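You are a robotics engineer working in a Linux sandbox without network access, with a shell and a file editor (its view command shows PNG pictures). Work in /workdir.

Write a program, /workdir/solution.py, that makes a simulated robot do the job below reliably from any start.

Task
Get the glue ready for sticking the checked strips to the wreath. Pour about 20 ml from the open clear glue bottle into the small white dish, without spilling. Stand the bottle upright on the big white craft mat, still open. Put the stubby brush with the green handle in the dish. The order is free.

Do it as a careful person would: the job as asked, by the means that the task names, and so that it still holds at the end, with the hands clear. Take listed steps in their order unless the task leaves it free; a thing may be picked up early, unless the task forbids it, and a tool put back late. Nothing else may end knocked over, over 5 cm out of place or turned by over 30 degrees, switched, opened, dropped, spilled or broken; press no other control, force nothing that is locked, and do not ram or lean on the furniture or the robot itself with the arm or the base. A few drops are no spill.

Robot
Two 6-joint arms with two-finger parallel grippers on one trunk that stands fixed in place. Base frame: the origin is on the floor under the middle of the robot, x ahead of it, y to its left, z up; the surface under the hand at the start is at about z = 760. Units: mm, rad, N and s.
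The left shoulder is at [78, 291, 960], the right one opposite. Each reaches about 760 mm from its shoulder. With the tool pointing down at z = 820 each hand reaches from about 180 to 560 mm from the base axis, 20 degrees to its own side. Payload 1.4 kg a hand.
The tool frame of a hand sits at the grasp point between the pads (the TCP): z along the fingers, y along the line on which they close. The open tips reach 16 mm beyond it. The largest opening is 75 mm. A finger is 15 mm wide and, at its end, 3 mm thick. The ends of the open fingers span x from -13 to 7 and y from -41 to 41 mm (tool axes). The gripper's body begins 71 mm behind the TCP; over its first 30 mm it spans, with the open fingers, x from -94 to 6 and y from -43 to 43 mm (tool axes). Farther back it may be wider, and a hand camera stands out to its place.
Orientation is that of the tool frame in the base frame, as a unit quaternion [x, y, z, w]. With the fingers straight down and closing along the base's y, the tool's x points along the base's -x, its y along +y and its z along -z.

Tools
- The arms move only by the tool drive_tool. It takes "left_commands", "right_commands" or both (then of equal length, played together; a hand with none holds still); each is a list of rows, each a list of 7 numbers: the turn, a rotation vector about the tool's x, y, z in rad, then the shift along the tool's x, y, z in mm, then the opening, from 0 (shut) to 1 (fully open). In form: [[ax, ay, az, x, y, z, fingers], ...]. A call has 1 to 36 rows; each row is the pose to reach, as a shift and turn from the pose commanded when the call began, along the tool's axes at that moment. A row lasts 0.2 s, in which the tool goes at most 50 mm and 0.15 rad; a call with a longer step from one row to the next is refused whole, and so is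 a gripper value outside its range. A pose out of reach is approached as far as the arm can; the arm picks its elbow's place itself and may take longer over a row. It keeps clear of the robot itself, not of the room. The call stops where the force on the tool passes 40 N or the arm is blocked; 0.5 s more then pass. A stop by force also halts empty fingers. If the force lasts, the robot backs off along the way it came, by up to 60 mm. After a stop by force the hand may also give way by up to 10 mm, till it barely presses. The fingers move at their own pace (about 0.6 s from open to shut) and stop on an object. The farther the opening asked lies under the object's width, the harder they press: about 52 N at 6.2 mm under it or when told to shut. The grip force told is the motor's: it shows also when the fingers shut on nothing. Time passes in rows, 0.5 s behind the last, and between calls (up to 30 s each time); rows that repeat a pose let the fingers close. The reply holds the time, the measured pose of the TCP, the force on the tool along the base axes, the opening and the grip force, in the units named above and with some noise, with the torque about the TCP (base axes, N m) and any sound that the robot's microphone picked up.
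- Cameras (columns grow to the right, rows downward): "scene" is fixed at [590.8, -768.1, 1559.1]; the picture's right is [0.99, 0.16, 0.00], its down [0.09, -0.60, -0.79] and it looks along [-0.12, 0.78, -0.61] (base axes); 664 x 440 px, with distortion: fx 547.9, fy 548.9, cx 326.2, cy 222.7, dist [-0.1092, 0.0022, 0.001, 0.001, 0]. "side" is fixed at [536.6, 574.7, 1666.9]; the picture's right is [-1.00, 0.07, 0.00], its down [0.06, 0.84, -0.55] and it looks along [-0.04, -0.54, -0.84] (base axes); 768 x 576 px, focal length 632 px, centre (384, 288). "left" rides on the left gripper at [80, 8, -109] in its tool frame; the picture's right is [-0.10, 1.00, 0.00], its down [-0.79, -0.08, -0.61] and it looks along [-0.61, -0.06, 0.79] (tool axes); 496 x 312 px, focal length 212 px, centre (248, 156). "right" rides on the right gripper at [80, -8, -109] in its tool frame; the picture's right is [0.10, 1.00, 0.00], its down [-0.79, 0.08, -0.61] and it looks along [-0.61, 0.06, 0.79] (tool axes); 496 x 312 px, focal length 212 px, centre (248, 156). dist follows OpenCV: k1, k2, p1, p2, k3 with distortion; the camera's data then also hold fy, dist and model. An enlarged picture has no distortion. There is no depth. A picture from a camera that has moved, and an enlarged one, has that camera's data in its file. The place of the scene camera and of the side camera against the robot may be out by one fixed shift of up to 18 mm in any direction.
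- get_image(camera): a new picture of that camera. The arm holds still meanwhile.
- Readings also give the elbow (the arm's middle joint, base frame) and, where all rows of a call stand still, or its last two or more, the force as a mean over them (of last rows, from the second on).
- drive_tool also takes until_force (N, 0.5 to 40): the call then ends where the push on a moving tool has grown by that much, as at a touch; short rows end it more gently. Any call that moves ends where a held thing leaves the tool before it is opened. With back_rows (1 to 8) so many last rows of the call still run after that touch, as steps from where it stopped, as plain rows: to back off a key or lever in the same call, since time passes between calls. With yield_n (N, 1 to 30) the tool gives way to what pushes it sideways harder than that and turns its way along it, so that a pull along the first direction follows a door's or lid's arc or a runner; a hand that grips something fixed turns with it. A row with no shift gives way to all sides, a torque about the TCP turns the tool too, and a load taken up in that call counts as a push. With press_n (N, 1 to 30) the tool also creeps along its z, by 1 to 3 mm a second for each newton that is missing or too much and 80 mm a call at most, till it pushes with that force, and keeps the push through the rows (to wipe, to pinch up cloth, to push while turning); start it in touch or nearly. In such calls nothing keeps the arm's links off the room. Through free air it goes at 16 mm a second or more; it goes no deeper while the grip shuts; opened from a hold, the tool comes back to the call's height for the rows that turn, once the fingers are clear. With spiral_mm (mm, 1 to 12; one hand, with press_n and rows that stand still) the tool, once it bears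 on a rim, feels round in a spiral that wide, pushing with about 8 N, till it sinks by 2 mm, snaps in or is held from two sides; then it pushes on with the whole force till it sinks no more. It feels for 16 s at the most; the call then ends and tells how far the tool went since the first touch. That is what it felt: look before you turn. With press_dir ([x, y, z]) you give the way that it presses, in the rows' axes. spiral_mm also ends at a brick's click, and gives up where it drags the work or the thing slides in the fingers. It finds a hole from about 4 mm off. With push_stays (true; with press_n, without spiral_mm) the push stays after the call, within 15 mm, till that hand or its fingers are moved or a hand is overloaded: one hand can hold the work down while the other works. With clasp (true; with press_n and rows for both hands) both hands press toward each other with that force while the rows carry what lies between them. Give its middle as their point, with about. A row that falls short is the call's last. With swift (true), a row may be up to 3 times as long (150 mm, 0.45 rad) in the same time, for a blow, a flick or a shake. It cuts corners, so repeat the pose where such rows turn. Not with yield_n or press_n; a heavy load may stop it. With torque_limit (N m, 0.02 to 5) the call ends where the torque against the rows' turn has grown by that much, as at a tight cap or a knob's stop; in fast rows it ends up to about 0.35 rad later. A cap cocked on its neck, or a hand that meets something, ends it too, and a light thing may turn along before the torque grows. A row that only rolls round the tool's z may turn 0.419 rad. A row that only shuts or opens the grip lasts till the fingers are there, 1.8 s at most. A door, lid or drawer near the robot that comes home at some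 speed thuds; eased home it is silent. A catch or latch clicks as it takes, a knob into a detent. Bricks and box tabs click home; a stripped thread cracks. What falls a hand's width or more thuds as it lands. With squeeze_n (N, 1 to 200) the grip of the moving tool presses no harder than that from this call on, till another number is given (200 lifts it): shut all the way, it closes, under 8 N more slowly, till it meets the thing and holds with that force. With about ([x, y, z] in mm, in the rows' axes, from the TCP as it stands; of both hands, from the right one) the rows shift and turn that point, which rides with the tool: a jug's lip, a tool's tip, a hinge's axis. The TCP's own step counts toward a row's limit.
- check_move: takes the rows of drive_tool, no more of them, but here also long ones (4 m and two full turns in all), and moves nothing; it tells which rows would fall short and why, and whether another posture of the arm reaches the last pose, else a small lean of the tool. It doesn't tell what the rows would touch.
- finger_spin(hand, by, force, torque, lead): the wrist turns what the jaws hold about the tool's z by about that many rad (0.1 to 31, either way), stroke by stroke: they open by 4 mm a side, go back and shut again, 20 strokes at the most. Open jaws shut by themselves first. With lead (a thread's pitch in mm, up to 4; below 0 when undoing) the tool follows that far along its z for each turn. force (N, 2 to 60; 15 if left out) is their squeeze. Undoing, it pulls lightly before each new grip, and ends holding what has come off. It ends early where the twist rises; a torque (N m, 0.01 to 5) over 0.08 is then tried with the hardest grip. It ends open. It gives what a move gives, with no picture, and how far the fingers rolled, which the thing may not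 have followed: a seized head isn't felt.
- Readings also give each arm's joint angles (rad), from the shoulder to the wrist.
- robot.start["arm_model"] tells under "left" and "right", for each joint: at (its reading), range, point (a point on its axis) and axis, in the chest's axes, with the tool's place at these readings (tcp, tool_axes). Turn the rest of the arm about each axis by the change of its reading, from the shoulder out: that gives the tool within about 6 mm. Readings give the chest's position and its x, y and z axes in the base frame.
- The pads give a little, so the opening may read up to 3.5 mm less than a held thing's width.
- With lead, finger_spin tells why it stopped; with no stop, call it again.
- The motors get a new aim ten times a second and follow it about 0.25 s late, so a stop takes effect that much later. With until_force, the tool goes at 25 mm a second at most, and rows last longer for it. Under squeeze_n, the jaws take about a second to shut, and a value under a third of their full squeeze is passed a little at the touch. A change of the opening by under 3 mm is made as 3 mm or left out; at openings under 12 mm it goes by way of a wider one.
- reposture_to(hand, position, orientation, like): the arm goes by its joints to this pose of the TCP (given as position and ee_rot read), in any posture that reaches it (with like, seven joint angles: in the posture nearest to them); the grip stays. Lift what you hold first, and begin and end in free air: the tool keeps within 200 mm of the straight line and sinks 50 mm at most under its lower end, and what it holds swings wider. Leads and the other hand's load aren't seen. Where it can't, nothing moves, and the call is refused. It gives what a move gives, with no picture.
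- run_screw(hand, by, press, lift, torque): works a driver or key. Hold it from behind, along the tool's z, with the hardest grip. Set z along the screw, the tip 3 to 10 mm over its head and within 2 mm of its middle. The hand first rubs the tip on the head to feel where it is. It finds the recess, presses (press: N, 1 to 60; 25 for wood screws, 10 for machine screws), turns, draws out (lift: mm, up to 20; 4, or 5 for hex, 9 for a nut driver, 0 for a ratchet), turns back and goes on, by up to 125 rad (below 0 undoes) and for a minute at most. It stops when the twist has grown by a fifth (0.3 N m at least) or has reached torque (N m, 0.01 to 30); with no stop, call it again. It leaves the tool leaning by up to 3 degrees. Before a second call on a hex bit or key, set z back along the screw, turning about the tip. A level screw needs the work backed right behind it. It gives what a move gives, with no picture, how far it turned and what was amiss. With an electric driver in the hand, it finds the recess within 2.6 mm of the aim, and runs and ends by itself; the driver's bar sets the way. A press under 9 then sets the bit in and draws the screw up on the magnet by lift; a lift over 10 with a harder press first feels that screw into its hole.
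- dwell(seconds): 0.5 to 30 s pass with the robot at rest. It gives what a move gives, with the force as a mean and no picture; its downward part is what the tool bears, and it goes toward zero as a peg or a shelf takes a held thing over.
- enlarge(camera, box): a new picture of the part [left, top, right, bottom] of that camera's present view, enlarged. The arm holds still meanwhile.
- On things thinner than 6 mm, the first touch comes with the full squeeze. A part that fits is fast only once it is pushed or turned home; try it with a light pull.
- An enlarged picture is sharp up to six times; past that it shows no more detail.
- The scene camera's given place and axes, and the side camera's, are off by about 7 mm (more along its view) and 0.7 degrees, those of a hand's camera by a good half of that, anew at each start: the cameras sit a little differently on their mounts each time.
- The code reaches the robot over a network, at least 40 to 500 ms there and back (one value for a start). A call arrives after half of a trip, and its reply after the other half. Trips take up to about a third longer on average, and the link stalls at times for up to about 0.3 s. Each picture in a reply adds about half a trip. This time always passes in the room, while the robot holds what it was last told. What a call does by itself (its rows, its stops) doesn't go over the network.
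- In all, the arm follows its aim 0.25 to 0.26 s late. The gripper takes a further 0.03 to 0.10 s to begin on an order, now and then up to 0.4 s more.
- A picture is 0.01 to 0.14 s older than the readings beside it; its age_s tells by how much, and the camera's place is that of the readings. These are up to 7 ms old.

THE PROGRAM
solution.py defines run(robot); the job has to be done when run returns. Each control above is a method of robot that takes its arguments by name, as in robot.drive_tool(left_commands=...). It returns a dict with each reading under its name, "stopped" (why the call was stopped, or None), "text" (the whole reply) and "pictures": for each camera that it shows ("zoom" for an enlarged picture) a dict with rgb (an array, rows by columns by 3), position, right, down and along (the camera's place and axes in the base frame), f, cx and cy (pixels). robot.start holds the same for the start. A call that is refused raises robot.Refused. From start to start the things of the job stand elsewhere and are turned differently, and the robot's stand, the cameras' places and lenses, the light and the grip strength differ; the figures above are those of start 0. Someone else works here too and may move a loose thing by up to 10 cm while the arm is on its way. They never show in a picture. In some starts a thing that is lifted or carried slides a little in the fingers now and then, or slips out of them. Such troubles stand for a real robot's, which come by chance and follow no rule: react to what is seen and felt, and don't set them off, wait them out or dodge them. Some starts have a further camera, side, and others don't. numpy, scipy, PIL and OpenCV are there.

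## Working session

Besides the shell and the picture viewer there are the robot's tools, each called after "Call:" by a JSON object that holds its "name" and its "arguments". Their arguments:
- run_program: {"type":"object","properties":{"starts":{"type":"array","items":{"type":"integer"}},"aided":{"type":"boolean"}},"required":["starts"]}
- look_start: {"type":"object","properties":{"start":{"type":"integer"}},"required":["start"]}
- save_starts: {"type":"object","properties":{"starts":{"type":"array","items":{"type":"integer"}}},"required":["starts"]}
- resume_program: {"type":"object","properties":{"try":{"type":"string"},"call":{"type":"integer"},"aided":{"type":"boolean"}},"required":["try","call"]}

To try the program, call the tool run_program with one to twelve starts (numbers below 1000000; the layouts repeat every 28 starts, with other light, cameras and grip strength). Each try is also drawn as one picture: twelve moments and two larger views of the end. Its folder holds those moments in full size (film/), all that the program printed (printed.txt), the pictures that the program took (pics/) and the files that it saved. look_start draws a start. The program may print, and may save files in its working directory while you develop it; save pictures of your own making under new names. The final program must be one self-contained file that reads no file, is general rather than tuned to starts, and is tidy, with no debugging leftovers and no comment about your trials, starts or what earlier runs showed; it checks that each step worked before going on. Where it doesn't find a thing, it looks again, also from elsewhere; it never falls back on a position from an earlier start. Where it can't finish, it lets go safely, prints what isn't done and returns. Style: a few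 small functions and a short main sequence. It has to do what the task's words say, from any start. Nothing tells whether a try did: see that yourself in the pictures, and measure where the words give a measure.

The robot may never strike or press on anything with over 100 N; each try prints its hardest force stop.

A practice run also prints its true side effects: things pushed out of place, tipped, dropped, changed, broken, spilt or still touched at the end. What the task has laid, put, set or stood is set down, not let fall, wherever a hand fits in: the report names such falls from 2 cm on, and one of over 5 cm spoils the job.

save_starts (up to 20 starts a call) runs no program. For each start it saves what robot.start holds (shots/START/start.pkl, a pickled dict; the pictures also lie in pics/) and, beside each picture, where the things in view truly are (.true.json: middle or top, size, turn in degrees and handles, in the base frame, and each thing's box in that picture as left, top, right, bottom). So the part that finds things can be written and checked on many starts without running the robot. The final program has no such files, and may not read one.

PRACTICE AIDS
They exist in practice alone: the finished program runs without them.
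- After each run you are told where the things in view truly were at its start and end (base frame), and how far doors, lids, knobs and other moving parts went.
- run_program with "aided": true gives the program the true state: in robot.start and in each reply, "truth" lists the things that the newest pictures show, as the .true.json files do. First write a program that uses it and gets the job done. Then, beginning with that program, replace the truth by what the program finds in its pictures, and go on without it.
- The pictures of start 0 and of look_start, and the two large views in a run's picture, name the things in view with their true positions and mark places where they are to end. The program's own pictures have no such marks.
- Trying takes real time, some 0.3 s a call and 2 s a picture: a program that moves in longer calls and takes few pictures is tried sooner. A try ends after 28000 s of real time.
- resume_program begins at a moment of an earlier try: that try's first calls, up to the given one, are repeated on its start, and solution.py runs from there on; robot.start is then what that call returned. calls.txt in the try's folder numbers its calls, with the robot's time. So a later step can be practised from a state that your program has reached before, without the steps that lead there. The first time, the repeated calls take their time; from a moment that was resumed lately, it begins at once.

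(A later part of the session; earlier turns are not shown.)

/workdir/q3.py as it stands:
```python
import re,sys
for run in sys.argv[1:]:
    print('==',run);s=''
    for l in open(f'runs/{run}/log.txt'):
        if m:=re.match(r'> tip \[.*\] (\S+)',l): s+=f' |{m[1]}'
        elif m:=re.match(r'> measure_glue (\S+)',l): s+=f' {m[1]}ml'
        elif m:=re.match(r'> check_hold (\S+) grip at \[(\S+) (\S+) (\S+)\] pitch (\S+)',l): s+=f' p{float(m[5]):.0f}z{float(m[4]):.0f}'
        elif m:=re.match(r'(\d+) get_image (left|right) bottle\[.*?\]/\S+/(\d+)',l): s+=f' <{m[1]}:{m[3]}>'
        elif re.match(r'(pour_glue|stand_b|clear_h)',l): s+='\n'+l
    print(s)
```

Call:
{"name": "run_program", "arguments": {"starts": [214,217,227,210,215,218,204,206,209,220,222,200], "aided": false}}

```text
start 214: the program ran to its end; ended at 379 s after 129 calls; force stops 0; side effects: none; picture: runs/033_start214/film.png
truly, at the start (base frame, mm): tacky glue bottle middle [149.0, -473.0, 818.0], turned 161.0 degrees; glue dish middle [348.0, -180.0, 775.0], turned 140.0 degrees; craft mat middle [591.0, -517.0, 761.0], turned -135.0 degrees; stubby brush middle [221.0, -410.0, 767.0], turned -160.0 degrees; glue stick middle [159.0, -652.0, 774.0], slid to 0.0 (shut 0.0, open 60.0); glue bottle cap middle [49.0, -445.0, 779.0], turned -135.0 degrees; glue gun switch middle [140.0, -743.0, 789.0], slid to -0.0 (shut 0.0, open 6.0); glue gun middle [215.0, -756.0, 774.0], turned -39.0 degrees; glue gun trigger middle [204.0, -737.0, 774.0], turned to -0.0 degrees (shut 0.0, open 17.0); clear ruler middle [337.0, -686.0, 763.0], turned -130.0 degrees
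truly, at the end (base frame, mm): tacky glue bottle middle [362.0, -570.0, 820.0], turned 153.0 degrees; glue dish middle [348.0, -180.0, 775.0], turned 140.0 degrees; craft mat middle [591.0, -517.0, 761.0], turned -135.0 degrees; stubby brush middle [349.0, -169.0, 785.0], turned -81.0 degrees; glue bottle cap middle [49.0, -445.0, 779.0], turned -135.0 degrees; glue stick middle [159.0, -652.0, 774.0], slid to 0.0 (shut 0.0, open 60.0); glue gun middle [215.0, -756.0, 774.0], turned -39.0 degrees; glue gun trigger middle [204.0, -737.0, 774.0], turned to -0.0 degrees (shut 0.0, open 17.0); sponge middle [-152.0, -873.0, 776.0]; clear ruler middle [337.0, -686.0, 763.0], turned -130.0 degrees
truly, parts that move: glue stick slides from 0 (shut) to 60 (open) mm: 0 at the start, 0 to 0 on the way, 0 at the end; glue gun switch slides from 0 (shut) to 6 (open) mm: -0 at the start, -0 to -0 on the way, -0 at the end; glue gun trigger turns from 0 (shut) to 17 (open) degrees: -0 at the start, -0 to -0 on the way, -0 at the end; fifth clamp jaw turns from 0 (shut) to 34 (open) degrees: -0 at the start, -0 to -0 on the way, -0 at the end; fourth clamp jaw turns from 0 (shut) to 34 (open) degrees: -0 at the start, -0 to -0 on the way, -0 at the end; third clamp jaw turns from 0 (shut) to 34 (open) degrees: -0 at the start, -0 to -0 on the way, -0 at the end; second clamp jaw turns from 0 (shut) to 34 (open) degrees: -0 at the start, -0 to -0 on the way, -0 at the end; first clamp jaw turns from 0 (shut) to 34 (open) degrees: -0 at the start, -0 to -0 on the way, -0 at the end
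The dish holds about 21.0 ml of glue.

start 217: the program ran to its end; ended at 391 s after 131 calls; force stops 0; side effects: none; picture: runs/033_start217/film.png
truly, at the start (base frame, mm): tacky glue bottle middle [146.0, -469.0, 818.0], turned 3.0 degrees; glue dish middle [378.0, -195.0, 775.0], turned 105.0 degrees; craft mat middle [591.0, -517.0, 761.0], turned -135.0 degrees; stubby brush middle [206.0, -252.0, 767.0], turned -81.0 degrees; glue stick middle [159.0, -652.0, 774.0], slid to 0.0 (shut 0.0, open 60.0); glue gun middle [215.0, -756.0, 774.0], turned -39.0 degrees; glue gun switch middle [140.0, -743.0, 789.0], slid to -0.0 (shut 0.0, open 6.0); glue gun trigger middle [205.0, -737.0, 774.0], turned to -0.0 degrees (shut 0.0, open 17.0); clear ruler middle [337.0, -686.0, 763.0], turned -130.0 degrees
truly, at the end (base frame, mm): tacky glue bottle middle [373.0, -532.0, 820.0], turned 130.0 degrees; glue dish middle [378.0, -195.0, 775.0], turned 105.0 degrees; craft mat middle [591.0, -517.0, 761.0], turned -135.0 degrees; stubby brush middle [376.0, -185.0, 785.0], turned -70.0 degrees; glue bottle cap middle [50.0, -445.0, 779.0], turned -135.0 degrees; glue stick middle [159.0, -652.0, 774.0], slid to 0.0 (shut 0.0, open 60.0); glue gun middle [215.0, -756.0, 774.0], turned -39.0 degrees; glue gun trigger middle [205.0, -737.0, 774.0], turned to -0.0 degrees (shut 0.0, open 17.0); clear ruler middle [337.0, -686.0, 763.0], turned -130.0 degrees
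truly, parts that move: glue stick slides from 0 (shut) to 60 (open) mm: 0 at the start, 0 to 0 on the way, 0 at the end; glue gun switch slides from 0 (shut) to 6 (open) mm: -0 at the start, -0 to -0 on the way, -0 at the end; glue gun trigger turns from 0 (shut) to 17 (open) degrees: -0 at the start, -0 to -0 on the way, -0 at the end; fifth clamp jaw turns from 0 (shut) to 34 (open) degrees: -0 at the start, -0 to -0 on the way, -0 at the end; fourth clamp jaw turns from 0 (shut) to 34 (open) degrees: -0 at the start, -0 to -0 on the way, -0 at the end; third clamp jaw turns from 0 (shut) to 34 (open) degrees: -0 at the start, -0 to -0 on the way, -0 at the end; second clamp jaw turns from 0 (shut) to 34 (open) degrees: -0 at the start, -0 to -0 on the way, -0 at the end; first clamp jaw turns from 0 (shut) to 34 (open) degrees: -0 at the start, -0 to -0 on the way, -0 at the end
The dish holds about 23.5 ml of glue.

start 227: the program ran to its end; ended at 602 s after 178 calls; force stops 0; side effects: none; picture: runs/033_start227/film.png
truly, at the start (base frame, mm): tacky glue bottle middle [730.0, -48.0, 818.0], turned -95.0 degrees; glue dish middle [438.0, -5.0, 775.0], turned -127.0 degrees; craft mat middle [764.0, 273.0, 761.0], turned -45.0 degrees; stubby brush middle [579.0, -220.0, 767.0], turned 18.0 degrees; spring clamp middle [452.0, 176.0, 765.0], turned -30.0 degrees; spring clamp middle [419.0, 235.0, 765.0], turned 21.0 degrees; third clamp jaw middle [363.0, 270.0, 765.0], turned to -0.0 degrees (shut 0.0, open 34.0); spring clamp middle [376.0, 268.0, 765.0], turned 67.0 degrees; fourth clamp jaw middle [411.0, 247.0, 765.0], turned to -0.0 degrees (shut 0.0, open 34.0); fifth clamp jaw middle [455.0, 189.0, 765.0], turned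 to -0.0 degrees (shut 0.0, open 34.0); spring clamp middle [342.0, 312.0, 765.0], turned 33.0 degrees; second clamp jaw middle [331.0, 321.0, 765.0], turned to -0.0 degrees (shut 0.0, open 34.0); spring clamp middle [305.0, 345.0, 765.0], turned 55.0 degrees; first clamp jaw middle [292.0, 350.0, 765.0], turned to -0.0 degrees (shut 0.0, open 34.0); wire wreath ring middle [247.0, 502.0, 767.0], turned -33.0 degrees
truly, at the end (base frame, mm): tacky glue bottle middle [571.0, 314.0, 820.0], turned 63.0 degrees; glue dish middle [438.0, -5.0, 775.0], turned -127.0 degrees; craft mat middle [764.0, 273.0, 761.0], turned -45.0 degrees; stubby brush middle [444.0, -11.0, 785.0], turned 131.0 degrees; wire wreath ring middle [247.0, 502.0, 767.0], turned -33.0 degrees; fabric strip middle [196.0, 744.0, 762.0], its own corners [[41.0, 566.0, 762.0], [394.0, 872.0, 760.0], [371.0, 907.0, 760.0], [12.0, 595.0, 765.0]], 100% lying open; first clamp jaw middle [292.0, 350.0, 765.0], turned to -0.0 degrees (shut 0.0, open 34.0); stringy fabric strip middle [274.0, 715.0, 762.0], its own corners [[107.0, 550.0, 760.0], [482.0, 831.0, 763.0], [460.0, 866.0, 761.0], [77.0, 579.0, 765.0]], 100% lying open; spring clamp middle [305.0, 345.0, 765.0], turned 55.0 degrees; fabric strip middle [174.0, 822.0, 762.0], its own corners [[24.0, 638.0, 762.0], [360.0, 967.0, 760.0], [333.0, 999.0, 760.0], [-5.0, 668.0, 760.0]], 100% lying open; second clamp jaw middle [331.0, 321.0, 765.0], turned to -0.0 degrees (shut 0.0, open 34.0)
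truly, parts that move: third clamp jaw turns from 0 (shut) to 34 (open) degrees: -0 at the start, -0 to -0 on the way, -0 at the end; fourth clamp jaw turns from 0 (shut) to 34 (open) degrees: -0 at the start, -0 to -0 on the way, -0 at the end; fifth clamp jaw turns from 0 (shut) to 34 (open) degrees: -0 at the start, -0 to -0 on the way, -0 at the end; second clamp jaw turns from 0 (shut) to 34 (open) degrees: -0 at the start, -0 to -0 on the way, -0 at the end; first clamp jaw turns from 0 (shut) to 34 (open) degrees: -0 at the start, -0 to -0 on the way, -0 at the end; glue stick slides from 0 (shut) to 60 (open) mm: 0 at the start, 0 to 0 on the way, 0 at the end; glue gun trigger turns from 0 (shut) to 17 (open) degrees: -0 at the start, -0 to -0 on the way, -0 at the end; glue gun switch slides from 0 (shut) to 6 (open) mm: -0 at the start, -0 to -0 on the way, -0 at the end
pour_glue: the bottle has to be taken anew, at 13 ml
The dish holds about 22.2 ml of glue.

start 210: the program ran to its end; ended at 396 s after 132 calls; force stops 0; side effects: none; picture: runs/033_start210/film.png
truly, at the start (base frame, mm): tacky glue bottle middle [456.0, -138.0, 818.0], turned -109.0 degrees; glue dish middle [351.0, 66.0, 775.0], turned -166.0 degrees; craft mat middle [783.0, 102.0, 761.0], turned -90.0 degrees; stubby brush middle [393.0, -52.0, 767.0], turned 125.0 degrees; spring clamp middle [493.0, 255.0, 765.0], turned -75.0 degrees; fifth clamp jaw middle [505.0, 262.0, 765.0], turned to -0.0 degrees (shut 0.0, open 34.0); glue bottle cap middle [350.0, -230.0, 779.0], turned -90.0 degrees; spring clamp middle [513.0, 320.0, 765.0], turned -24.0 degrees; fourth clamp jaw middle [515.0, 333.0, 765.0], turned to -0.0 degrees (shut 0.0,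 open 34.0); spring clamp middle [506.0, 373.0, 765.0], turned 22.0 degrees; third clamp jaw middle [498.0, 384.0, 765.0], turned to -0.0 degrees (shut 0.0, open 34.0); sponge middle [510.0, -675.0, 776.0]; glue stick middle [573.0, -298.0, 774.0], slid to 0.0 (shut 0.0, open 60.0); spring clamp middle [512.0, 429.0, 765.0], turned -12.0 degrees; glue gun switch middle [624.0, -377.0, 789.0], slid to -0.0 (shut 0.0, open 6.0); second clamp jaw middle [512.0, 443.0, 765.0], turned to -0.0 degrees (shut 0.0, open 34.0)
truly, at the end (base frame, mm): tacky glue bottle middle [658.0, 240.0, 820.0], turned -125.0 degrees; glue dish middle [351.0, 66.0, 775.0], turned -166.0 degrees; craft mat middle [783.0, 102.0, 761.0], turned -90.0 degrees; stubby brush middle [350.0, 76.0, 785.0], turned -91.0 degrees
truly, parts that move: fifth clamp jaw turns from 0 (shut) to 34 (open) degrees: -0 at the start, -0 to -0 on the way, -0 at the end; fourth clamp jaw turns from 0 (shut) to 34 (open) degrees: -0 at the start, -0 to -0 on the way, -0 at the end; third clamp jaw turns from 0 (shut) to 34 (open) degrees: -0 at the start, -0 to -0 on the way, -0 at the end; glue stick slides from 0 (shut) to 60 (open) mm: 0 at the start, 0 to 0 on the way, 0 at the end; glue gun switch slides from 0 (shut) to 6 (open) mm: -0 at the start, -0 to -0 on the way, -0 at the end; second clamp jaw turns from 0 (shut) to 34 (open) degrees: -0 at the start, -0 to -0 on the way, -0 at the end; glue gun trigger turns from 0 (shut) to 17 (open) degrees: -0 at the start, -0 to -0 on the way, -0 at the end; first clamp jaw turns from 0 (shut) to 34 (open) degrees: -0 at the start, -0 to -0 on the way, -0 at the end
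put_brush: the brush is not where it was seen
The dish holds about 19.7 ml of glue.

start 215: the program ran to its end; ended at 401 s after 125 calls; force stops 0; side effects: none; picture: runs/033_start215/film.png
truly, at the start (base frame, mm): tacky glue bottle middle [642.0, -15.0, 818.0], turned -165.0 degrees; glue dish middle [513.0, 41.0, 775.0], turned -161.0 degrees; craft mat middle [764.0, 273.0, 761.0], turned -45.0 degrees; stubby brush middle [500.0, -181.0, 767.0], turned 142.0 degrees; third clamp jaw middle [363.0, 270.0, 765.0], turned to -0.0 degrees (shut 0.0, open 34.0); spring clamp middle [376.0, 268.0, 765.0], turned 67.0 degrees; spring clamp middle [419.0, 235.0, 765.0], turned 21.0 degrees; fourth clamp jaw middle [411.0, 247.0, 765.0], turned to -0.0 degrees (shut 0.0, open 34.0); spring clamp middle [342.0, 312.0, 765.0], turned 33.0 degrees; spring clamp middle [452.0, 176.0, 765.0], turned -30.0 degrees; second clamp jaw middle [331.0, 321.0, 765.0], turned to -0.0 degrees (shut 0.0, open 34.0); fifth clamp jaw middle [455.0, 189.0, 765.0], turned to -0.0 degrees (shut 0.0, open 34.0); spring clamp middle [305.0, 345.0, 765.0], turned 55.0 degrees; first clamp jaw middle [292.0, 350.0, 765.0], turned to -0.0 degrees (shut 0.0, open 34.0); wire wreath ring middle [247.0, 502.0, 767.0], turned -33.0 degrees
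truly, at the end (base frame, mm): tacky glue bottle middle [538.0, 299.0, 820.0], turned 170.0 degrees; glue dish middle [513.0, 41.0, 775.0], turned -161.0 degrees; craft mat middle [764.0, 273.0, 761.0], turned -45.0 degrees; stubby brush middle [522.0, 44.0, 785.0], turned -164.0 degrees; wire wreath ring middle [247.0, 502.0, 767.0], turned -33.0 degrees; fabric strip middle [196.0, 744.0, 762.0], its own corners [[41.0, 566.0, 762.0], [394.0, 872.0, 760.0], [371.0, 907.0, 760.0], [12.0, 595.0, 765.0]], 100% lying open; first clamp jaw middle [292.0, 350.0, 765.0], turned to -0.0 degrees (shut 0.0, open 34.0); spring clamp middle [305.0, 345.0, 765.0], turned 55.0 degrees; stringy fabric strip middle [274.0, 715.0, 762.0], its own corners [[107.0, 550.0, 760.0], [482.0, 831.0, 763.0], [460.0, 866.0, 761.0], [77.0, 579.0, 765.0]], 100% lying open; fabric strip middle [174.0, 822.0, 762.0], its own corners [[24.0, 638.0, 762.0], [360.0, 967.0, 760.0], [333.0, 999.0, 760.0], [-5.0, 668.0, 760.0]], 100% lying open; second clamp jaw middle [331.0, 321.0, 765.0], turned to -0.0 degrees (shut 0.0, open 34.0); spring clamp middle [342.0, 312.0, 765.0], turned 33.0 degrees
truly, parts that move: third clamp jaw turns from 0 (shut) to 34 (open) degrees: -0 at the start, -0 to -0 on the way, -0 at the end; fourth clamp jaw turns from 0 (shut) to 34 (open) degrees: -0 at the start, -0 to -0 on the way, -0 at the end; second clamp jaw turns from 0 (shut) to 34 (open) degrees: -0 at the start, -0 to -0 on the way, -0 at the end; fifth clamp jaw turns from 0 (shut) to 34 (open) degrees: -0 at the start, -0 to -0 on the way, -0 at the end; first clamp jaw turns from 0 (shut) to 34 (open) degrees: -0 at the start, -0 to -0 on the way, -0 at the end; glue stick slides from 0 (shut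) to 60 (open) mm: 0 at the start, 0 to 0 on the way, 0 at the end; glue gun trigger turns from 0 (shut) to 17 (open) degrees: -0 at the start, -0 to -0 on the way, -0 at the end
The dish holds about 23.5 ml of glue.

start 218: the program ran to its end; ended at 497 s after 167 calls; force stops 0; side effects: none; picture: runs/033_start218/film.png
truly, at the start (base frame, mm): tacky glue bottle middle [640.0, -29.0, 818.0], turned 63.0 degrees; glue dish middle [486.0, -64.0, 775.0], turned 6.0 degrees; craft mat middle [764.0, 273.0, 761.0], turned -45.0 degrees; stubby brush middle [582.0, -189.0, 767.0], turned 87.0 degrees; spring clamp middle [452.0, 175.0, 765.0], turned -30.0 degrees; third clamp jaw middle [363.0, 270.0, 765.0], turned to -0.0 degrees (shut 0.0, open 34.0); spring clamp middle [377.0, 268.0, 765.0], turned 67.0 degrees; spring clamp middle [420.0, 235.0, 765.0], turned 21.0 degrees; fourth clamp jaw middle [411.0, 246.0, 765.0], turned to -0.0 degrees (shut 0.0, open 34.0); fifth clamp jaw middle [455.0, 189.0, 765.0], turned to -0.0 degrees (shut 0.0, open 34.0); spring clamp middle [342.0, 312.0, 765.0], turned 33.0 degrees; second clamp jaw middle [331.0, 321.0, 765.0], turned to -0.0 degrees (shut 0.0, open 34.0); spring clamp middle [305.0, 345.0, 765.0], turned 55.0 degrees; first clamp jaw middle [292.0, 350.0, 765.0], turned to -0.0 degrees (shut 0.0, open 34.0)
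truly, at the end (base frame, mm): tacky glue bottle middle [530.0, 344.0, 820.0], turned -139.0 degrees; glue dish middle [486.0, -64.0, 775.0], turned 6.0 degrees; craft mat middle [764.0, 273.0, 761.0], turned -45.0 degrees; stubby brush middle [495.0, -61.0, 785.0], turned -166.0 degrees; wire wreath ring middle [247.0, 502.0, 767.0], turned -33.0 degrees; fabric strip middle [196.0, 744.0, 762.0], its own corners [[41.0, 566.0, 762.0], [394.0, 872.0, 760.0], [371.0, 907.0, 760.0], [13.0, 595.0, 765.0]], 100% lying open; first clamp jaw middle [292.0, 350.0, 765.0], turned to -0.0 degrees (shut 0.0, open 34.0); spring clamp middle [305.0, 345.0, 765.0], turned 55.0 degrees; stringy fabric strip middle [274.0, 715.0, 762.0], its own corners [[107.0, 550.0, 760.0], [483.0, 831.0, 763.0], [460.0, 865.0, 761.0], [77.0, 579.0, 765.0]], 100% lying open; fabric strip middle [174.0, 822.0, 762.0], its own corners [[24.0, 638.0, 762.0], [361.0, 967.0, 760.0], [333.0, 999.0, 760.0], [-5.0, 668.0, 760.0]], 100% lying open; second clamp jaw middle [331.0, 321.0, 765.0], turned to -0.0 degrees (shut 0.0, open 34.0); spring clamp middle [342.0, 312.0, 765.0], turned 33.0 degrees
truly, parts that move: third clamp jaw turns from 0 (shut) to 34 (open) degrees: -0 at the start, -0 to -0 on the way, -0 at the end; fourth clamp jaw turns from 0 (shut) to 34 (open) degrees: -0 at the start, -0 to -0 on the way, -0 at the end; fifth clamp jaw turns from 0 (shut) to 34 (open) degrees: -0 at the start, -0 to -0 on the way, -0 at the end; second clamp jaw turns from 0 (shut) to 34 (open) degrees: -0 at the start, -0 to -0 on the way, -0 at the end; first clamp jaw turns from 0 (shut) to 34 (open) degrees: -0 at the start, -0 to -0 on the way, -0 at the end; glue stick slides from 0 (shut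) to 60 (open) mm: 0 at the start, 0 to 0 on the way, 0 at the end; glue gun trigger turns from 0 (shut) to 17 (open) degrees: -0 at the start, -0 to -0 on the way, -0 at the end; glue gun switch slides from 0 (shut) to 6 (open) mm: -0 at the start, -0 to -0 on the way, -0 at the end
put_brush: the brush is not where it was seen
The dish holds about 20.3 ml of glue.

start 204: the program ran to its end; ended at 383 s after 129 calls; force stops 0; side effects: none; picture: runs/033_start204/film.png
truly, at the start (base frame, mm): tacky glue bottle middle [323.0, -273.0, 818.0], turned 47.0 degrees; glue dish middle [417.0, 22.0, 775.0], turned 93.0 degrees; craft mat middle [683.0, 2.0, 761.0], turned -90.0 degrees; stubby brush middle [365.0, -130.0, 767.0], turned 141.0 degrees; glue bottle cap middle [250.0, -330.0, 779.0], turned -90.0 degrees; spring clamp middle [393.0, 155.0, 765.0], turned -75.0 degrees; fifth clamp jaw middle [405.0, 162.0, 765.0], turned to -0.0 degrees (shut 0.0, open 34.0); spring clamp middle [413.0, 220.0, 765.0], turned -24.0 degrees; fourth clamp jaw middle [415.0, 233.0, 765.0], turned to -0.0 degrees (shut 0.0, open 34.0); spring clamp middle [406.0, 273.0, 765.0], turned 22.0 degrees; third clamp jaw middle [398.0, 284.0, 765.0], turned to -0.0 degrees (shut 0.0, open 34.0); glue stick middle [473.0, -398.0, 774.0], slid to 0.0 (shut 0.0, open 60.0); spring clamp middle [412.0, 329.0, 765.0], turned -12.0 degrees; second clamp jaw middle [412.0, 343.0, 765.0], turned to -0.0 degrees (shut 0.0, open 34.0); sponge middle [410.0, -775.0, 776.0]; glue gun middle [586.0, -432.0, 774.0], turned 6.0 degrees
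truly, at the end (base frame, mm): tacky glue bottle middle [546.0, -140.0, 820.0], turned 160.0 degrees; glue dish middle [417.0, 21.0, 775.0], turned 93.0 degrees; craft mat middle [683.0, 2.0, 761.0], turned -90.0 degrees; stubby brush middle [424.0, 17.0, 785.0], turned 146.0 degrees; glue bottle cap middle [250.0, -330.0, 779.0], turned -90.0 degrees
truly, parts that move: fifth clamp jaw turns from 0 (shut) to 34 (open) degrees: -0 at the start, -0 to -0 on the way, -0 at the end; fourth clamp jaw turns from 0 (shut) to 34 (open) degrees: -0 at the start, -0 to -0 on the way, -0 at the end; third clamp jaw turns from 0 (shut) to 34 (open) degrees: -0 at the start, -0 to -0 on the way, -0 at the end; glue stick slides from 0 (shut) to 60 (open) mm: 0 at the start, 0 to 0 on the way, 0 at the end; second clamp jaw turns from 0 (shut) to 34 (open) degrees: -0 at the start, -0 to -0 on the way, -0 at the end; glue gun trigger turns from 0 (shut) to 17 (open) degrees: -0 at the start, -0 to -0 on the way, -0 at the end; glue gun switch slides from 0 (shut) to 6 (open) mm: -0 at the start, -0 to -0 on the way, -0 at the end
pour_glue: the bottle left the fingers
put_brush: the brush is not where it was seen
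The dish holds about 19.1 ml of glue.

start 206: the program ran to its end; ended at 374 s after 109 calls; force stops 0; side effects: none; picture: runs/033_start206/film.png
truly, at the start (base frame, mm): tacky glue bottle middle [431.0, -223.0, 818.0], turned -1.0 degrees; glue dish middle [412.0, -104.0, 775.0], turned 164.0 degrees; craft mat middle [683.0, 2.0, 761.0], turned -90.0 degrees; stubby brush middle [237.0, -176.0, 767.0], turned 150.0 degrees; spring clamp middle [393.0, 155.0, 765.0], turned -75.0 degrees; fifth clamp jaw middle [405.0, 162.0, 765.0], turned to -0.0 degrees (shut 0.0, open 34.0); glue bottle cap middle [250.0, -330.0, 779.0], turned -90.0 degrees; spring clamp middle [413.0, 220.0, 765.0], turned -24.0 degrees; fourth clamp jaw middle [415.0, 233.0, 765.0], turned to -0.0 degrees (shut 0.0, open 34.0); spring clamp middle [406.0, 273.0, 765.0], turned 22.0 degrees; third clamp jaw middle [398.0, 284.0, 765.0], turned to -0.0 degrees (shut 0.0, open 34.0); glue stick middle [473.0, -398.0, 774.0], slid to 0.0 (shut 0.0, open 60.0); spring clamp middle [412.0, 329.0, 765.0], turned -12.0 degrees; second clamp jaw middle [412.0, 343.0, 765.0], turned to -0.0 degrees (shut 0.0, open 34.0); sponge middle [410.0, -775.0, 776.0]; spring clamp middle [410.0, 378.0, 765.0], turned 10.0 degrees
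truly, at the end (base frame, mm): tacky glue bottle middle [549.0, -141.0, 820.0], turned 8.0 degrees; glue dish middle [412.0, -104.0, 775.0], turned 164.0 degrees; craft mat middle [683.0, 2.0, 761.0], turned -90.0 degrees; stubby brush middle [413.0, -95.0, 785.0], turned -91.0 degrees; glue bottle cap middle [250.0, -330.0, 779.0], turned -90.0 degrees
truly, parts that move: fifth clamp jaw turns from 0 (shut) to 34 (open) degrees: -0 at the start, -0 to -0 on the way, -0 at the end; fourth clamp jaw turns from 0 (shut) to 34 (open) degrees: -0 at the start, -0 to -0 on the way, -0 at the end; third clamp jaw turns from 0 (shut) to 34 (open) degrees: -0 at the start, -0 to -0 on the way, -0 at the end; glue stick slides from 0 (shut) to 60 (open) mm: 0 at the start, 0 to 0 on the way, 0 at the end; second clamp jaw turns from 0 (shut) to 34 (open) degrees: -0 at the start, -0 to -0 on the way, -0 at the end; glue gun trigger turns from 0 (shut) to 17 (open) degrees: -0 at the start, -0 to -0 on the way, -0 at the end
The dish holds about 19.1 ml of glue.

start 209: the program ran to its end; ended at 337 s after 108 calls; force stops 0; side effects: none; picture: runs/033_start209/film.png
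truly, at the start (base frame, mm): tacky glue bottle middle [400.0, -291.0, 818.0], turned 120.0 degrees; glue dish middle [314.0, 115.0, 775.0], turned -88.0 degrees; craft mat middle [733.0, 52.0, 761.0], turned -90.0 degrees; stubby brush middle [211.0, -40.0, 767.0], turned 161.0 degrees; spring clamp middle [443.0, 205.0, 765.0], turned -75.0 degrees; fifth clamp jaw middle [455.0, 212.0, 765.0], turned to -0.0 degrees (shut 0.0, open 34.0); spring clamp middle [463.0, 270.0, 765.0], turned -24.0 degrees; glue bottle cap middle [300.0, -280.0, 779.0], turned -90.0 degrees; fourth clamp jaw middle [465.0, 283.0, 765.0], turned to -0.0 degrees (shut 0.0, open 34.0); spring clamp middle [456.0, 323.0, 765.0], turned 22.0 degrees; third clamp jaw middle [448.0, 334.0, 765.0], turned to -0.0 degrees (shut 0.0, open 34.0); spring clamp middle [462.0, 379.0, 765.0], turned -12.0 degrees; glue stick middle [523.0, -348.0, 774.0], slid to 0.0 (shut 0.0, open 60.0); second clamp jaw middle [462.0, 393.0, 765.0], turned to -0.0 degrees (shut 0.0, open 34.0); glue gun switch middle [574.0, -427.0, 789.0], slid to -0.0 (shut 0.0, open 6.0); sponge middle [460.0, -725.0, 776.0]
truly, at the end (base frame, mm): tacky glue bottle middle [576.0, -120.0, 820.0], turned 142.0 degrees; glue dish middle [314.0, 115.0, 775.0], turned -88.0 degrees; craft mat middle [733.0, 52.0, 761.0], turned -90.0 degrees; stubby brush middle [310.0, 123.0, 785.0], turned -63.0 degrees; glue bottle cap middle [300.0, -280.0, 779.0], turned -90.0 degrees
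truly, parts that move: fifth clamp jaw turns from 0 (shut) to 34 (open) degrees: -0 at the start, -0 to -0 on the way, -0 at the end; fourth clamp jaw turns from 0 (shut) to 34 (open) degrees: -0 at the start, -0 to -0 on the way, -0 at the end; third clamp jaw turns from 0 (shut) to 34 (open) degrees: -0 at the start, -0 to -0 on the way, -0 at the end; glue stick slides from 0 (shut) to 60 (open) mm: 0 at the start, 0 to 0 on the way, 0 at the end; second clamp jaw turns from 0 (shut) to 34 (open) degrees: -0 at the start, -0 to -0 on the way, -0 at the end; glue gun switch slides from 0 (shut) to 6 (open) mm: -0 at the start, -0 to -0 on the way, -0 at the end; glue gun trigger turns from 0 (shut) to 17 (open) degrees: -0 at the start, -0 to -0 on the way, -0 at the end; first clamp jaw turns from 0 (shut) to 34 (open) degrees: -0 at the start, -0 to -0 on the way, -0 at the end
The dish holds about 19.1 ml of glue.

start 220: the program ran to its end; ended at 315 s after 101 calls; force stops 0; side effects: none; picture: runs/033_start220/film.png
truly, at the start (base frame, mm): tacky glue bottle middle [387.0, 185.0, 818.0], turned 147.0 degrees; glue dish middle [223.0, 222.0, 775.0], turned 20.0 degrees; craft mat middle [446.0, 520.0, 761.0], turned -45.0 degrees; stubby brush middle [228.0, 15.0, 767.0], turned -15.0 degrees; spring clamp middle [133.0, 423.0, 765.0], turned -30.0 degrees; glue bottle cap middle [375.0, -21.0, 779.0], turned -45.0 degrees; fifth clamp jaw middle [137.0, 436.0, 765.0], turned to -0.0 degrees (shut 0.0, open 34.0); spring clamp middle [101.0, 483.0, 765.0], turned 21.0 degrees; fourth clamp jaw middle [93.0, 494.0, 765.0], turned to -0.0 degrees (shut 0.0, open 34.0); near fabric edge middle [363.0, 564.0, 771.0], its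 own corners [[344.0, 560.0, 764.0], [445.0, 390.0, 763.0], [478.0, 414.0, 765.0], [372.0, 575.0, 772.0]], 67% lying open; spring clamp middle [58.0, 516.0, 765.0], turned 67.0 degrees; thread tangle middle [500.0, 494.0, 764.0]; third clamp jaw middle [45.0, 518.0, 765.0], turned to -0.0 degrees (shut 0.0, open 34.0); check fabric middle [411.0, 581.0, 774.0], its own corners [[373.0, 575.0, 772.0], [478.0, 415.0, 767.0], [521.0, 414.0, 771.0], [427.0, 590.0, 779.0]], 48% lying open; loose thread middle [522.0, 506.0, 763.0]; far fabric edge middle [454.0, 584.0, 773.0], its own corners [[427.0, 590.0, 780.0], [522.0, 415.0, 772.0], [547.0, 432.0, 766.0], [462.0, 593.0, 763.0]], 47% lying open
truly, at the end (base frame, mm): tacky glue bottle middle [214.0, 597.0, 820.0], turned -147.0 degrees; glue dish middle [223.0, 222.0, 775.0], turned 20.0 degrees; craft mat middle [446.0, 520.0, 761.0], turned -45.0 degrees; stubby brush middle [212.0, 220.0, 786.0], turned -8.0 degrees; spring clamp middle [23.0, 559.0, 765.0], turned 33.0 degrees; second clamp jaw middle [13.0, 569.0, 765.0], turned to -0.0 degrees (shut 0.0, open 34.0); spring clamp middle [-13.0, 593.0, 765.0], turned 55.0 degrees; third clamp jaw middle [45.0, 518.0, 765.0], turned to -0.0 degrees (shut 0.0, open 34.0); first clamp jaw middle [-26.0, 597.0, 765.0], turned to -0.0 degrees (shut 0.0, open 34.0); spring clamp middle [58.0, 516.0, 765.0], turned 67.0 degrees; fourth clamp jaw middle [93.0, 494.0, 765.0], turned to -0.0 degrees (shut 0.0, open 34.0); spring clamp middle [101.0, 483.0, 765.0], turned 21.0 degrees; fifth clamp jaw middle [137.0, 436.0, 765.0], turned to -0.0 degrees (shut 0.0, open 34.0); spring clamp middle [133.0, 423.0, 765.0], turned -30.0 degrees; wire wreath ring middle [-71.0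, 750.0, 767.0], turned -33.0 degrees; near fabric edge middle [363.0, 564.0, 771.0], its own corners [[344.0, 560.0, 764.0], [445.0, 390.0, 763.0], [478.0, 414.0, 765.0], [372.0, 575.0, 772.0]], 67% lying open
truly, parts that move: fifth clamp jaw turns from 0 (shut) to 34 (open) degrees: -0 at the start, -0 to -0 on the way, -0 at the end; fourth clamp jaw turns from 0 (shut) to 34 (open) degrees: -0 at the start, -0 to -0 on the way, -0 at the end; third clamp jaw turns from 0 (shut) to 34 (open) degrees: -0 at the start, -0 to -0 on the way, -0 at the end; second clamp jaw turns from 0 (shut) to 34 (open) degrees: -0 at the start, -0 to -0 on the way, -0 at the end; first clamp jaw turns from 0 (shut) to 34 (open) degrees: -0 at the start, -0 to -0 on the way, -0 at the end; glue stick slides from 0 (shut) to 60 (open) mm: 0 at the start, 0 to 0 on the way, 0 at the end; glue gun trigger turns from 0 (shut) to 17 (open) degrees: -0 at the start, -0 to -0 on the way, -0 at the end; glue gun switch slides from 0 (shut) to 6 (open) mm: -0 at the start, -0 to -0 on the way, -0 at the end
The dish holds about 21.0 ml of glue.

start 222: the program ran to its end; ended at 1263 s after 331 calls; force stops 0; side effects: tacky glue tipped; spilled 27 ml or g; something was spilt; picture: runs/033_start222/film.png
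truly, at the start (base frame, mm): tacky glue bottle middle [306.0, -24.0, 818.0], turned -105.0 degrees; glue dish middle [348.0, 143.0, 775.0], turned 91.0 degrees; craft mat middle [683.0, 102.0, 761.0], turned -90.0 degrees; stubby brush middle [220.0, -104.0, 767.0], turned 40.0 degrees; glue bottle cap middle [250.0, -230.0, 779.0], turned -90.0 degrees; spring clamp middle [393.0, 255.0, 765.0], turned -75.0 degrees; fifth clamp jaw middle [405.0, 262.0, 765.0], turned to -0.0 degrees (shut 0.0, open 34.0); spring clamp middle [413.0, 320.0, 765.0], turned -24.0 degrees; fourth clamp jaw middle [415.0, 333.0, 765.0], turned to -0.0 degrees (shut 0.0, open 34.0); spring clamp middle [406.0, 373.0, 765.0], turned 22.0 degrees; third clamp jaw middle [398.0, 384.0, 765.0], turned to -0.0 degrees (shut 0.0, open 34.0); glue stick middle [473.0, -298.0, 774.0], slid to 0.0 (shut 0.0, open 60.0); spring clamp middle [412.0, 429.0, 765.0], turned -12.0 degrees; second clamp jaw middle [412.0, 443.0, 765.0], turned to -0.0 degrees (shut 0.0, open 34.0); spring clamp middle [410.0, 478.0, 765.0], turned 10.0 degrees; first clamp jaw middle [404.0, 491.0, 765.0], turned to -0.0 degrees (shut 0.0, open 34.0)
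truly, at the end (base frame, mm): tacky glue bottle middle [438.0, 131.0, 783.0], turned 16.0 degrees; glue dish middle [349.0, 141.0, 775.0], turned 87.0 degrees; craft mat middle [683.0, 102.0, 761.0], turned -90.0 degrees; stubby brush middle [220.0, -104.0, 767.0], turned 40.0 degrees; first clamp jaw middle [404.0, 491.0, 765.0], turned to -0.0 degrees (shut 0.0, open 34.0); spring clamp middle [410.0, 478.0, 765.0], turned 10.0 degrees; second clamp jaw middle [412.0, 443.0, 765.0], turned to -0.0 degrees (shut 0.0, open 34.0); spring clamp middle [412.0, 429.0, 765.0], turned -12.0 degrees; third clamp jaw middle [398.0, 384.0, 765.0], turned to -0.0 degrees (shut 0.0, open 34.0); spring clamp middle [406.0, 373.0, 765.0], turned 22.0 degrees; wire wreath ring middle [480.0, 630.0, 767.0], turned -78.0 degrees; fourth clamp jaw middle [415.0, 333.0, 765.0], turned to -0.0 degrees (shut 0.0, open 34.0); spring clamp middle [413.0, 320.0, 765.0], turned -24.0 degrees; spring clamp middle [393.0, 255.0, 765.0], turned -75.0 degrees; glue bottle cap middle [250.0, -230.0, 779.0], turned -90.0 degrees; fifth clamp jaw middle [405.0, 262.0, 765.0], turned to -0.0 degrees (shut 0.0, open 34.0)
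truly, parts that move: fifth clamp jaw turns from 0 (shut) to 34 (open) degrees: -0 at the start, -0 to -0 on the way, -0 at the end; fourth clamp jaw turns from 0 (shut) to 34 (open) degrees: -0 at the start, -0 to -0 on the way, -0 at the end; third clamp jaw turns from 0 (shut) to 34 (open) degrees: -0 at the start, -0 to -0 on the way, -0 at the end; glue stick slides from 0 (shut) to 60 (open) mm: 0 at the start, 0 to 0 on the way, 0 at the end; second clamp jaw turns from 0 (shut) to 34 (open) degrees: -0 at the start, -0 to -0 on the way, -0 at the end; first clamp jaw turns from 0 (shut) to 34 (open) degrees: -0 at the start, -0 to -0 on the way, -0 at the end; glue gun trigger turns from 0 (shut) to 17 (open) degrees: -0 at the start, -0 to -0 on the way, -0 at the end; glue gun switch slides from 0 (shut) to 6 (open) mm: -0 at the start, -0 to -0 on the way, -0 at the end
pour_glue: the bottle left the fingers
pour_glue: the bottle is not where it was seen
pour_glue: the bottle is not where it was seen
pour_glue: the bottle was not found
pour_glue: the bottle is not where it was seen
pour_glue: the bottle is not where it was seen
pour_glue: the bottle was not found
pour_glue: the bottle was not found
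Not done: pour glue
stand_bottle: the bottle was not found
stand_bottle: the bottle was not found
stand_bottle: the bottle was not found
stand_bottle: the bottle was not found
stand_bottle: the bottle is out of reach
stand_bottle: the bottle is not where it was seen
File "solution.py", line 1118, in call
    if s.n > 330: raise RuntimeError('too long')
                  ^^^^^^^^^^^^^^^^^^^^^^^^^^^^^^
RuntimeError: too long

start 200: the program ran to its end; ended at 534 s after 180 calls; force stops 0; side effects: none; picture: runs/033_start200/film.png
truly, at the start (base frame, mm): tacky glue bottle middle [358.0, -217.0, 818.0], turned -30.0 degrees; glue dish middle [425.0, 6.0, 775.0], turned 156.0 degrees; craft mat middle [733.0, 52.0, 761.0], turned -90.0 degrees; stubby brush middle [203.0, -148.0, 767.0], turned -94.0 degrees; glue bottle cap middle [300.0, -280.0, 779.0], turned -90.0 degrees; spring clamp middle [443.0, 205.0, 765.0], turned -75.0 degrees; glue stick middle [523.0, -348.0, 774.0], slid to 0.0 (shut 0.0, open 60.0); fifth clamp jaw middle [455.0, 212.0, 765.0], turned to -0.0 degrees (shut 0.0, open 34.0); spring clamp middle [463.0, 270.0, 765.0], turned -24.0 degrees; fourth clamp jaw middle [465.0, 283.0, 765.0], turned to -0.0 degrees (shut 0.0, open 34.0); glue gun switch middle [574.0, -427.0, 789.0], slid to -0.0 (shut 0.0, open 6.0); glue gun middle [636.0, -382.0, 774.0], turned 6.0 degrees; spring clamp middle [456.0, 323.0, 765.0], turned 22.0 degrees; third clamp jaw middle [448.0, 334.0, 765.0], turned to -0.0 degrees (shut 0.0, open 34.0); glue gun trigger middle [616.0, -377.0, 774.0], turned to -0.0 degrees (shut 0.0, open 17.0); clear ruler middle [673.0, -247.0, 763.0], turned -85.0 degrees
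truly, at the end (base frame, mm): tacky glue bottle middle [604.0, -130.0, 820.0], turned -19.0 degrees; glue dish middle [425.0, 6.0, 775.0], turned 156.0 degrees; craft mat middle [734.0, 52.0, 761.0], turned -90.0 degrees; stubby brush middle [428.0, 14.0, 785.0], turned -107.0 degrees
truly, parts that move: glue stick slides from 0 (shut) to 60 (open) mm: 0 at the start, 0 to 0 on the way, 0 at the end; fifth clamp jaw turns from 0 (shut) to 34 (open) degrees: -0 at the start, -0 to -0 on the way, -0 at the end; fourth clamp jaw turns from 0 (shut) to 34 (open) degrees: -0 at the start, -0 to -0 on the way, -0 at the end; glue gun switch slides from 0 (shut) to 6 (open) mm: -0 at the start, -0 to -0 on the way, -0 at the end; third clamp jaw turns from 0 (shut) to 34 (open) degrees: -0 at the start, -0 to -0 on the way, -0 at the end; glue gun trigger turns from 0 (shut) to 17 (open) degrees: -0 at the start, -0 to -0 on the way, -0 at the end; second clamp jaw turns from 0 (shut) to 34 (open) degrees: -0 at the start, -0 to -0 on the way, -0 at the end
pour_glue: the bottle has to be taken anew, at 4 ml
The dish holds about 21.0 ml of glue.
```

```bash
cd /workdir; grep -v "^> offset" runs/033_start222/log.txt | head -75 | cut -c1-220; python3 q3.py 033_start217 033_start215 033_start227 033_start204 033_start200 033_start214
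```

```text
1 t5 l 19r [-11 513 977] F [0 3 1] w 75.0 err [1 2 -1] 0.3d
2 t10 r 22r [-12 -513 978] F [0 0 -1] w 75.0 err [-1 -2 0] 0.4d
3 get_image scene
> locate bottle 0.79 [318. -56. 760.] yaw0
> locate dish 1.14 [358. 108. 760.] yaw0
> find_mat 1.33 [692. 72. 760.] yaw90
> plan_bottle right pitch 46 camup True None
4 t22 r 20r [339 -95 954] F [-5 -2 0] w 75.0 err [-2 0 0] 0.5d
5 get_image right
> locate bottle 0.61 [300.3 -26.4 767.7] lean[1.5 -2.2] yaw0
> hover bottle right 16 ease [49.2 68.8 26.8 76.6]
6 t26 r 4r [328 -68 924] F [1 -1 2] w 75.0 err [3 0 3] 0.9d
7 get_image right
> locate bottle 0.76 [297.9 -26.3 763.5] lean[3.1 -0.1] yaw0
8 t30 r 4r [324 -66 876] F [0 -1 2] w 75.0 err [0 0 -1] 0.8d
9 get_image right
> locate bottle 0.73 [300.8 -24.9 761.5] lean[2.4 -1.] yaw0
10 t33 r 1r [324 -66 872] F [-2 -1 0] w 75.0 err [-3 -1 -2] 0.4d
11 t35 r 7r [308 -24 829] F [2 -1 1] w 75.0 err [4 2 2] 0.9d
12 t36 r 1r [302 -27 825] F [2 0 1] w 75.0 err [-1 -1 -2] 0.5d
13 t39 r 1r [303 -26 825] F [2 0 0] w 44.5 squee=25 err [1 1 0] 0.5d
14 get_image right
> check_hold -0.7 grip at [-2.3 -1.8 68.5] pitch 45.3
15 t45 r 9r [298 -28 881] F [0 0 -4] w 43.9 err [-5 -3 -10] 1.3d
16 t51 r 25r [333 -20 939] F [0 1 -2] w 43.9 err [2 1 8] 0.5d
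17 t57 r 24r [335 168 893] F [-5 -14 -3] w 43.9 err [-1 -1 -3] 1.4d
18 get_image right
> locate dish 1.33 [350.1 149.5 765.] lean[0.5 -0.9] yaw0
19 t64 r 21r [432 -112 908] F [6 3 0] w 42.9 err [1 3 -4] 1.2d
20 t70 r 21r [382 142 906] F [-5 -4 -2] w 42.0 err [-1 -7 4] 1.8d
21 get_image right
> locate dish 1.42 [347.4 144.6 763.9] lean[0.9 -0.1] yaw0
> hover dish right 248 ease [49.6 26.3 18.1 23.]
22 get_image right
> check_hold 10.5 grip at [-5.8 -6.8 83.] pitch 55.8
23 t76 r 5r [375 147 904] F [0 -3 -3] w 42.0 err [-1 1 -11] 2.6d
24 t78 r 9r [371 145 858] F [4 5 -2] w 41.8 err [-3 -1 -2] 3.2d
25 get_image right
> locate dish 1.37 [351. 147.1 763.3] lean[0.2 -2.6] yaw0
> gauge -0.12 0.0
> measure_glue 0.0 ml
> check_hold 0.0 grip at [-5.8 -6.8 83.] pitch 55.8
> tip [180. 40. 0.] 76.0 x16
26 t86 r 32r [388 152 863] F [-2 -2 0] w 1.7 stopped in row 10 (right hand): the held thing left the tool; the commanded pose is now the measured one err [12 5 3] 9.9d
pour_glue: the bottle left the fingers
27 t87 r 1r [388 152 863] F [-1 -4 0] w 50.2 err [0 0 0] 0.2d
28 t89 r 7r [388 151 930] F [1 0 -3] w 50.2 err [0 -1 -10] 0.9d
29 t93 r 17r [491 -404 972] F [8 0 1] w 50.2 err [5 0 6] 0.4d
30 t98 r 17r [-15 -513 980] F [0 -4 2] w 50.2 err [-3 -3 2] 0.3d
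31 get_image scene
> locate bottle 0.39 [466. 12. 760.] yaw0
> locate dish 1.11 [358. 104. 760.] yaw0
> find_mat 1.25 [692. 72. 760.] yaw90
32 get_image side
> locate bottle 0.38 [122. -420. 760.] yaw0
> locate dish 1.21 [350. 136. 760.] yaw0
> find_mat 1.53 [688. 96. 760.] yaw90
33 t109 l 11r [254 544 1055] F [-2 -2 -2] w 75.0 err [-1 -2 1] 0.7d
34 get_image left
> locate bottle 0.35 [830. 456. 760.] yaw0
> locate dish 0.46 [646. 600. 760.] yaw0
> find_mat 0.49 [720. 112. 760.] yaw-88
35 t116 l 8r [369 364 1054] F [1 1 1] w 75.0 err [1 1 0] 1.0d
36 get_image left
> locate bottle 0.36 [402. 116. 760.] yaw0
> locate dish 0.54 [702. 160. 760.] yaw0
> find_mat 1.15 [700. 100. 760.] yaw-88
37 t124 l 8r [334 148 1055] F [-2 2 -2] w 75.0 err [-2 -1 1] 0.9d
38 get_image left
> locate bottle 0.31 [338. 148. 760.] yaw0
> locate dish 1.19 [342. 132. 760.] yaw0
> find_mat 1.34 [680. 100. 760.] yaw-88
39 t134 l 24r [-10 513 975] F [0 4 1] w 75.0 err [2 3 -2] 0.7d
40 t137 r 11r [255 -542 1055] F [-3 3 -4] w 75.0 err [-1 4 1] 0.5d
41 get_image right
== 033_start217
 p90z70 p92z76 p56z76 p54z70 0.0ml p54z73 |76.0 0.0ml p55z72 |78.3 0.0ml p55z72 |80.7 0.0ml p55z72 |83.5 4.0ml p56z71 |83.1 4.0ml p56z71 |85.5 12.2ml p54z72 |87.4 13.9ml p57z72 |86.0 17.3ml p58z73 |85.3 23.5ml p57z72 p64z70
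== 033_start215
 p31z80 p33z80 p55z64 p55z61 0.0ml p56z62 |76.0 0.0ml p57z62 |78.1 0.2ml p56z62 |80.5 0.2ml p56z62 |82.9 0.7ml p60z63 |81.9 2.7ml p59z63 |83.1 9.0ml p59z62 |83.9 13.9ml p59z62 |84.6 12.7ml p59z62 |85.9 15.0ml p59z62 |86.7 23.5ml p59z62 p59z63
== 033_start227
 p24z75 p27z72 p44z68 p44z69 0.0ml p51z72 |76.0 0.0ml p51z73 |78.1 0.0ml p51z73 |80.5 0.3ml p51z74 |82.4 3.9ml p51z73 |83.8 3.7ml p52z74 |84.9 7.5ml p52z74 |85.9 8.0ml p56z73 |84.0 12.7ml p56z74 |84.9 12.2ml p60z76
pour_glue: the bottle has to be taken anew, at 13 ml
 p61z72 p44z64 p48z64 11.7ml p48z66 |78.7 11.7ml p48z66 |80.4 11.7ml p48z66 |82.4 11.7ml p48z66 |84.4 11.7ml p48z67 |85.7 11.7ml p49z68 |86.8 17.3ml p49z68 |87.0 16.1ml p49z69 |88.3 22.2ml p51z68 p46z66
== 033_start204
 p58z68
pour_glue: the bottle left the fingers
 p60z63 p59z65 0.0ml p61z66 |76.0 0.0ml p61z65 |78.6 0.0ml p61z65 |81.2 0.0ml p63z64 |81.6 0.0ml p64z65 |83.6 1.9ml p64z65 |84.6 3.2ml p64z66 |86.1 6.0ml p64z65 |87.0 12.2ml p64z64 |87.6 13.3ml p64z65 |89.0 19.1ml p65z66 p65z70
== 033_start200
 p52z68 p52z68 0.0ml p50z67 |76.0 0.1ml p55z67 |73.6 0.0ml p54z66 |76.4 0.0ml p54z66 |79.0 0.0ml p55z67 |81.4 0.0ml p55z68 |84.0 0.8ml p54z68 |85.8 3.9ml p61z70 |79.8 3.0ml p66z70 |78.1 2.0ml p66z70 |80.7 1.7ml p66z69 |83.6 1.9ml p69z71
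pour_glue: the bottle has to be taken anew, at 4 ml
 p75z71 p50z68 p51z67 1.1ml p52z68 |76.3 1.3ml p52z68 |78.4 1.4ml p52z68 |80.5 1.2ml p52z68 |83.1 6.0ml p52z68 |83.8 10.1ml p52z68 |84.5 12.7ml p52z68 |85.5 16.7ml p52z68 |85.9 18.5ml p52z68 |86.2 21.0ml p52z68 p52z68
== 033_start214
 p90z50 p90z50 p53z68 p53z66 0.0ml p53z68 |76.0 0.0ml p53z69 |78.8 0.0ml p54z67 |80.3 1.5ml p55z68 |80.5 3.0ml p55z68 |81.7 7.0ml p55z68 |82.5 11.1ml p55z68 |83.2 15.0ml p55z68 |83.8 15.6ml p56z67 |84.5 21.0ml p56z67 p60z68
```

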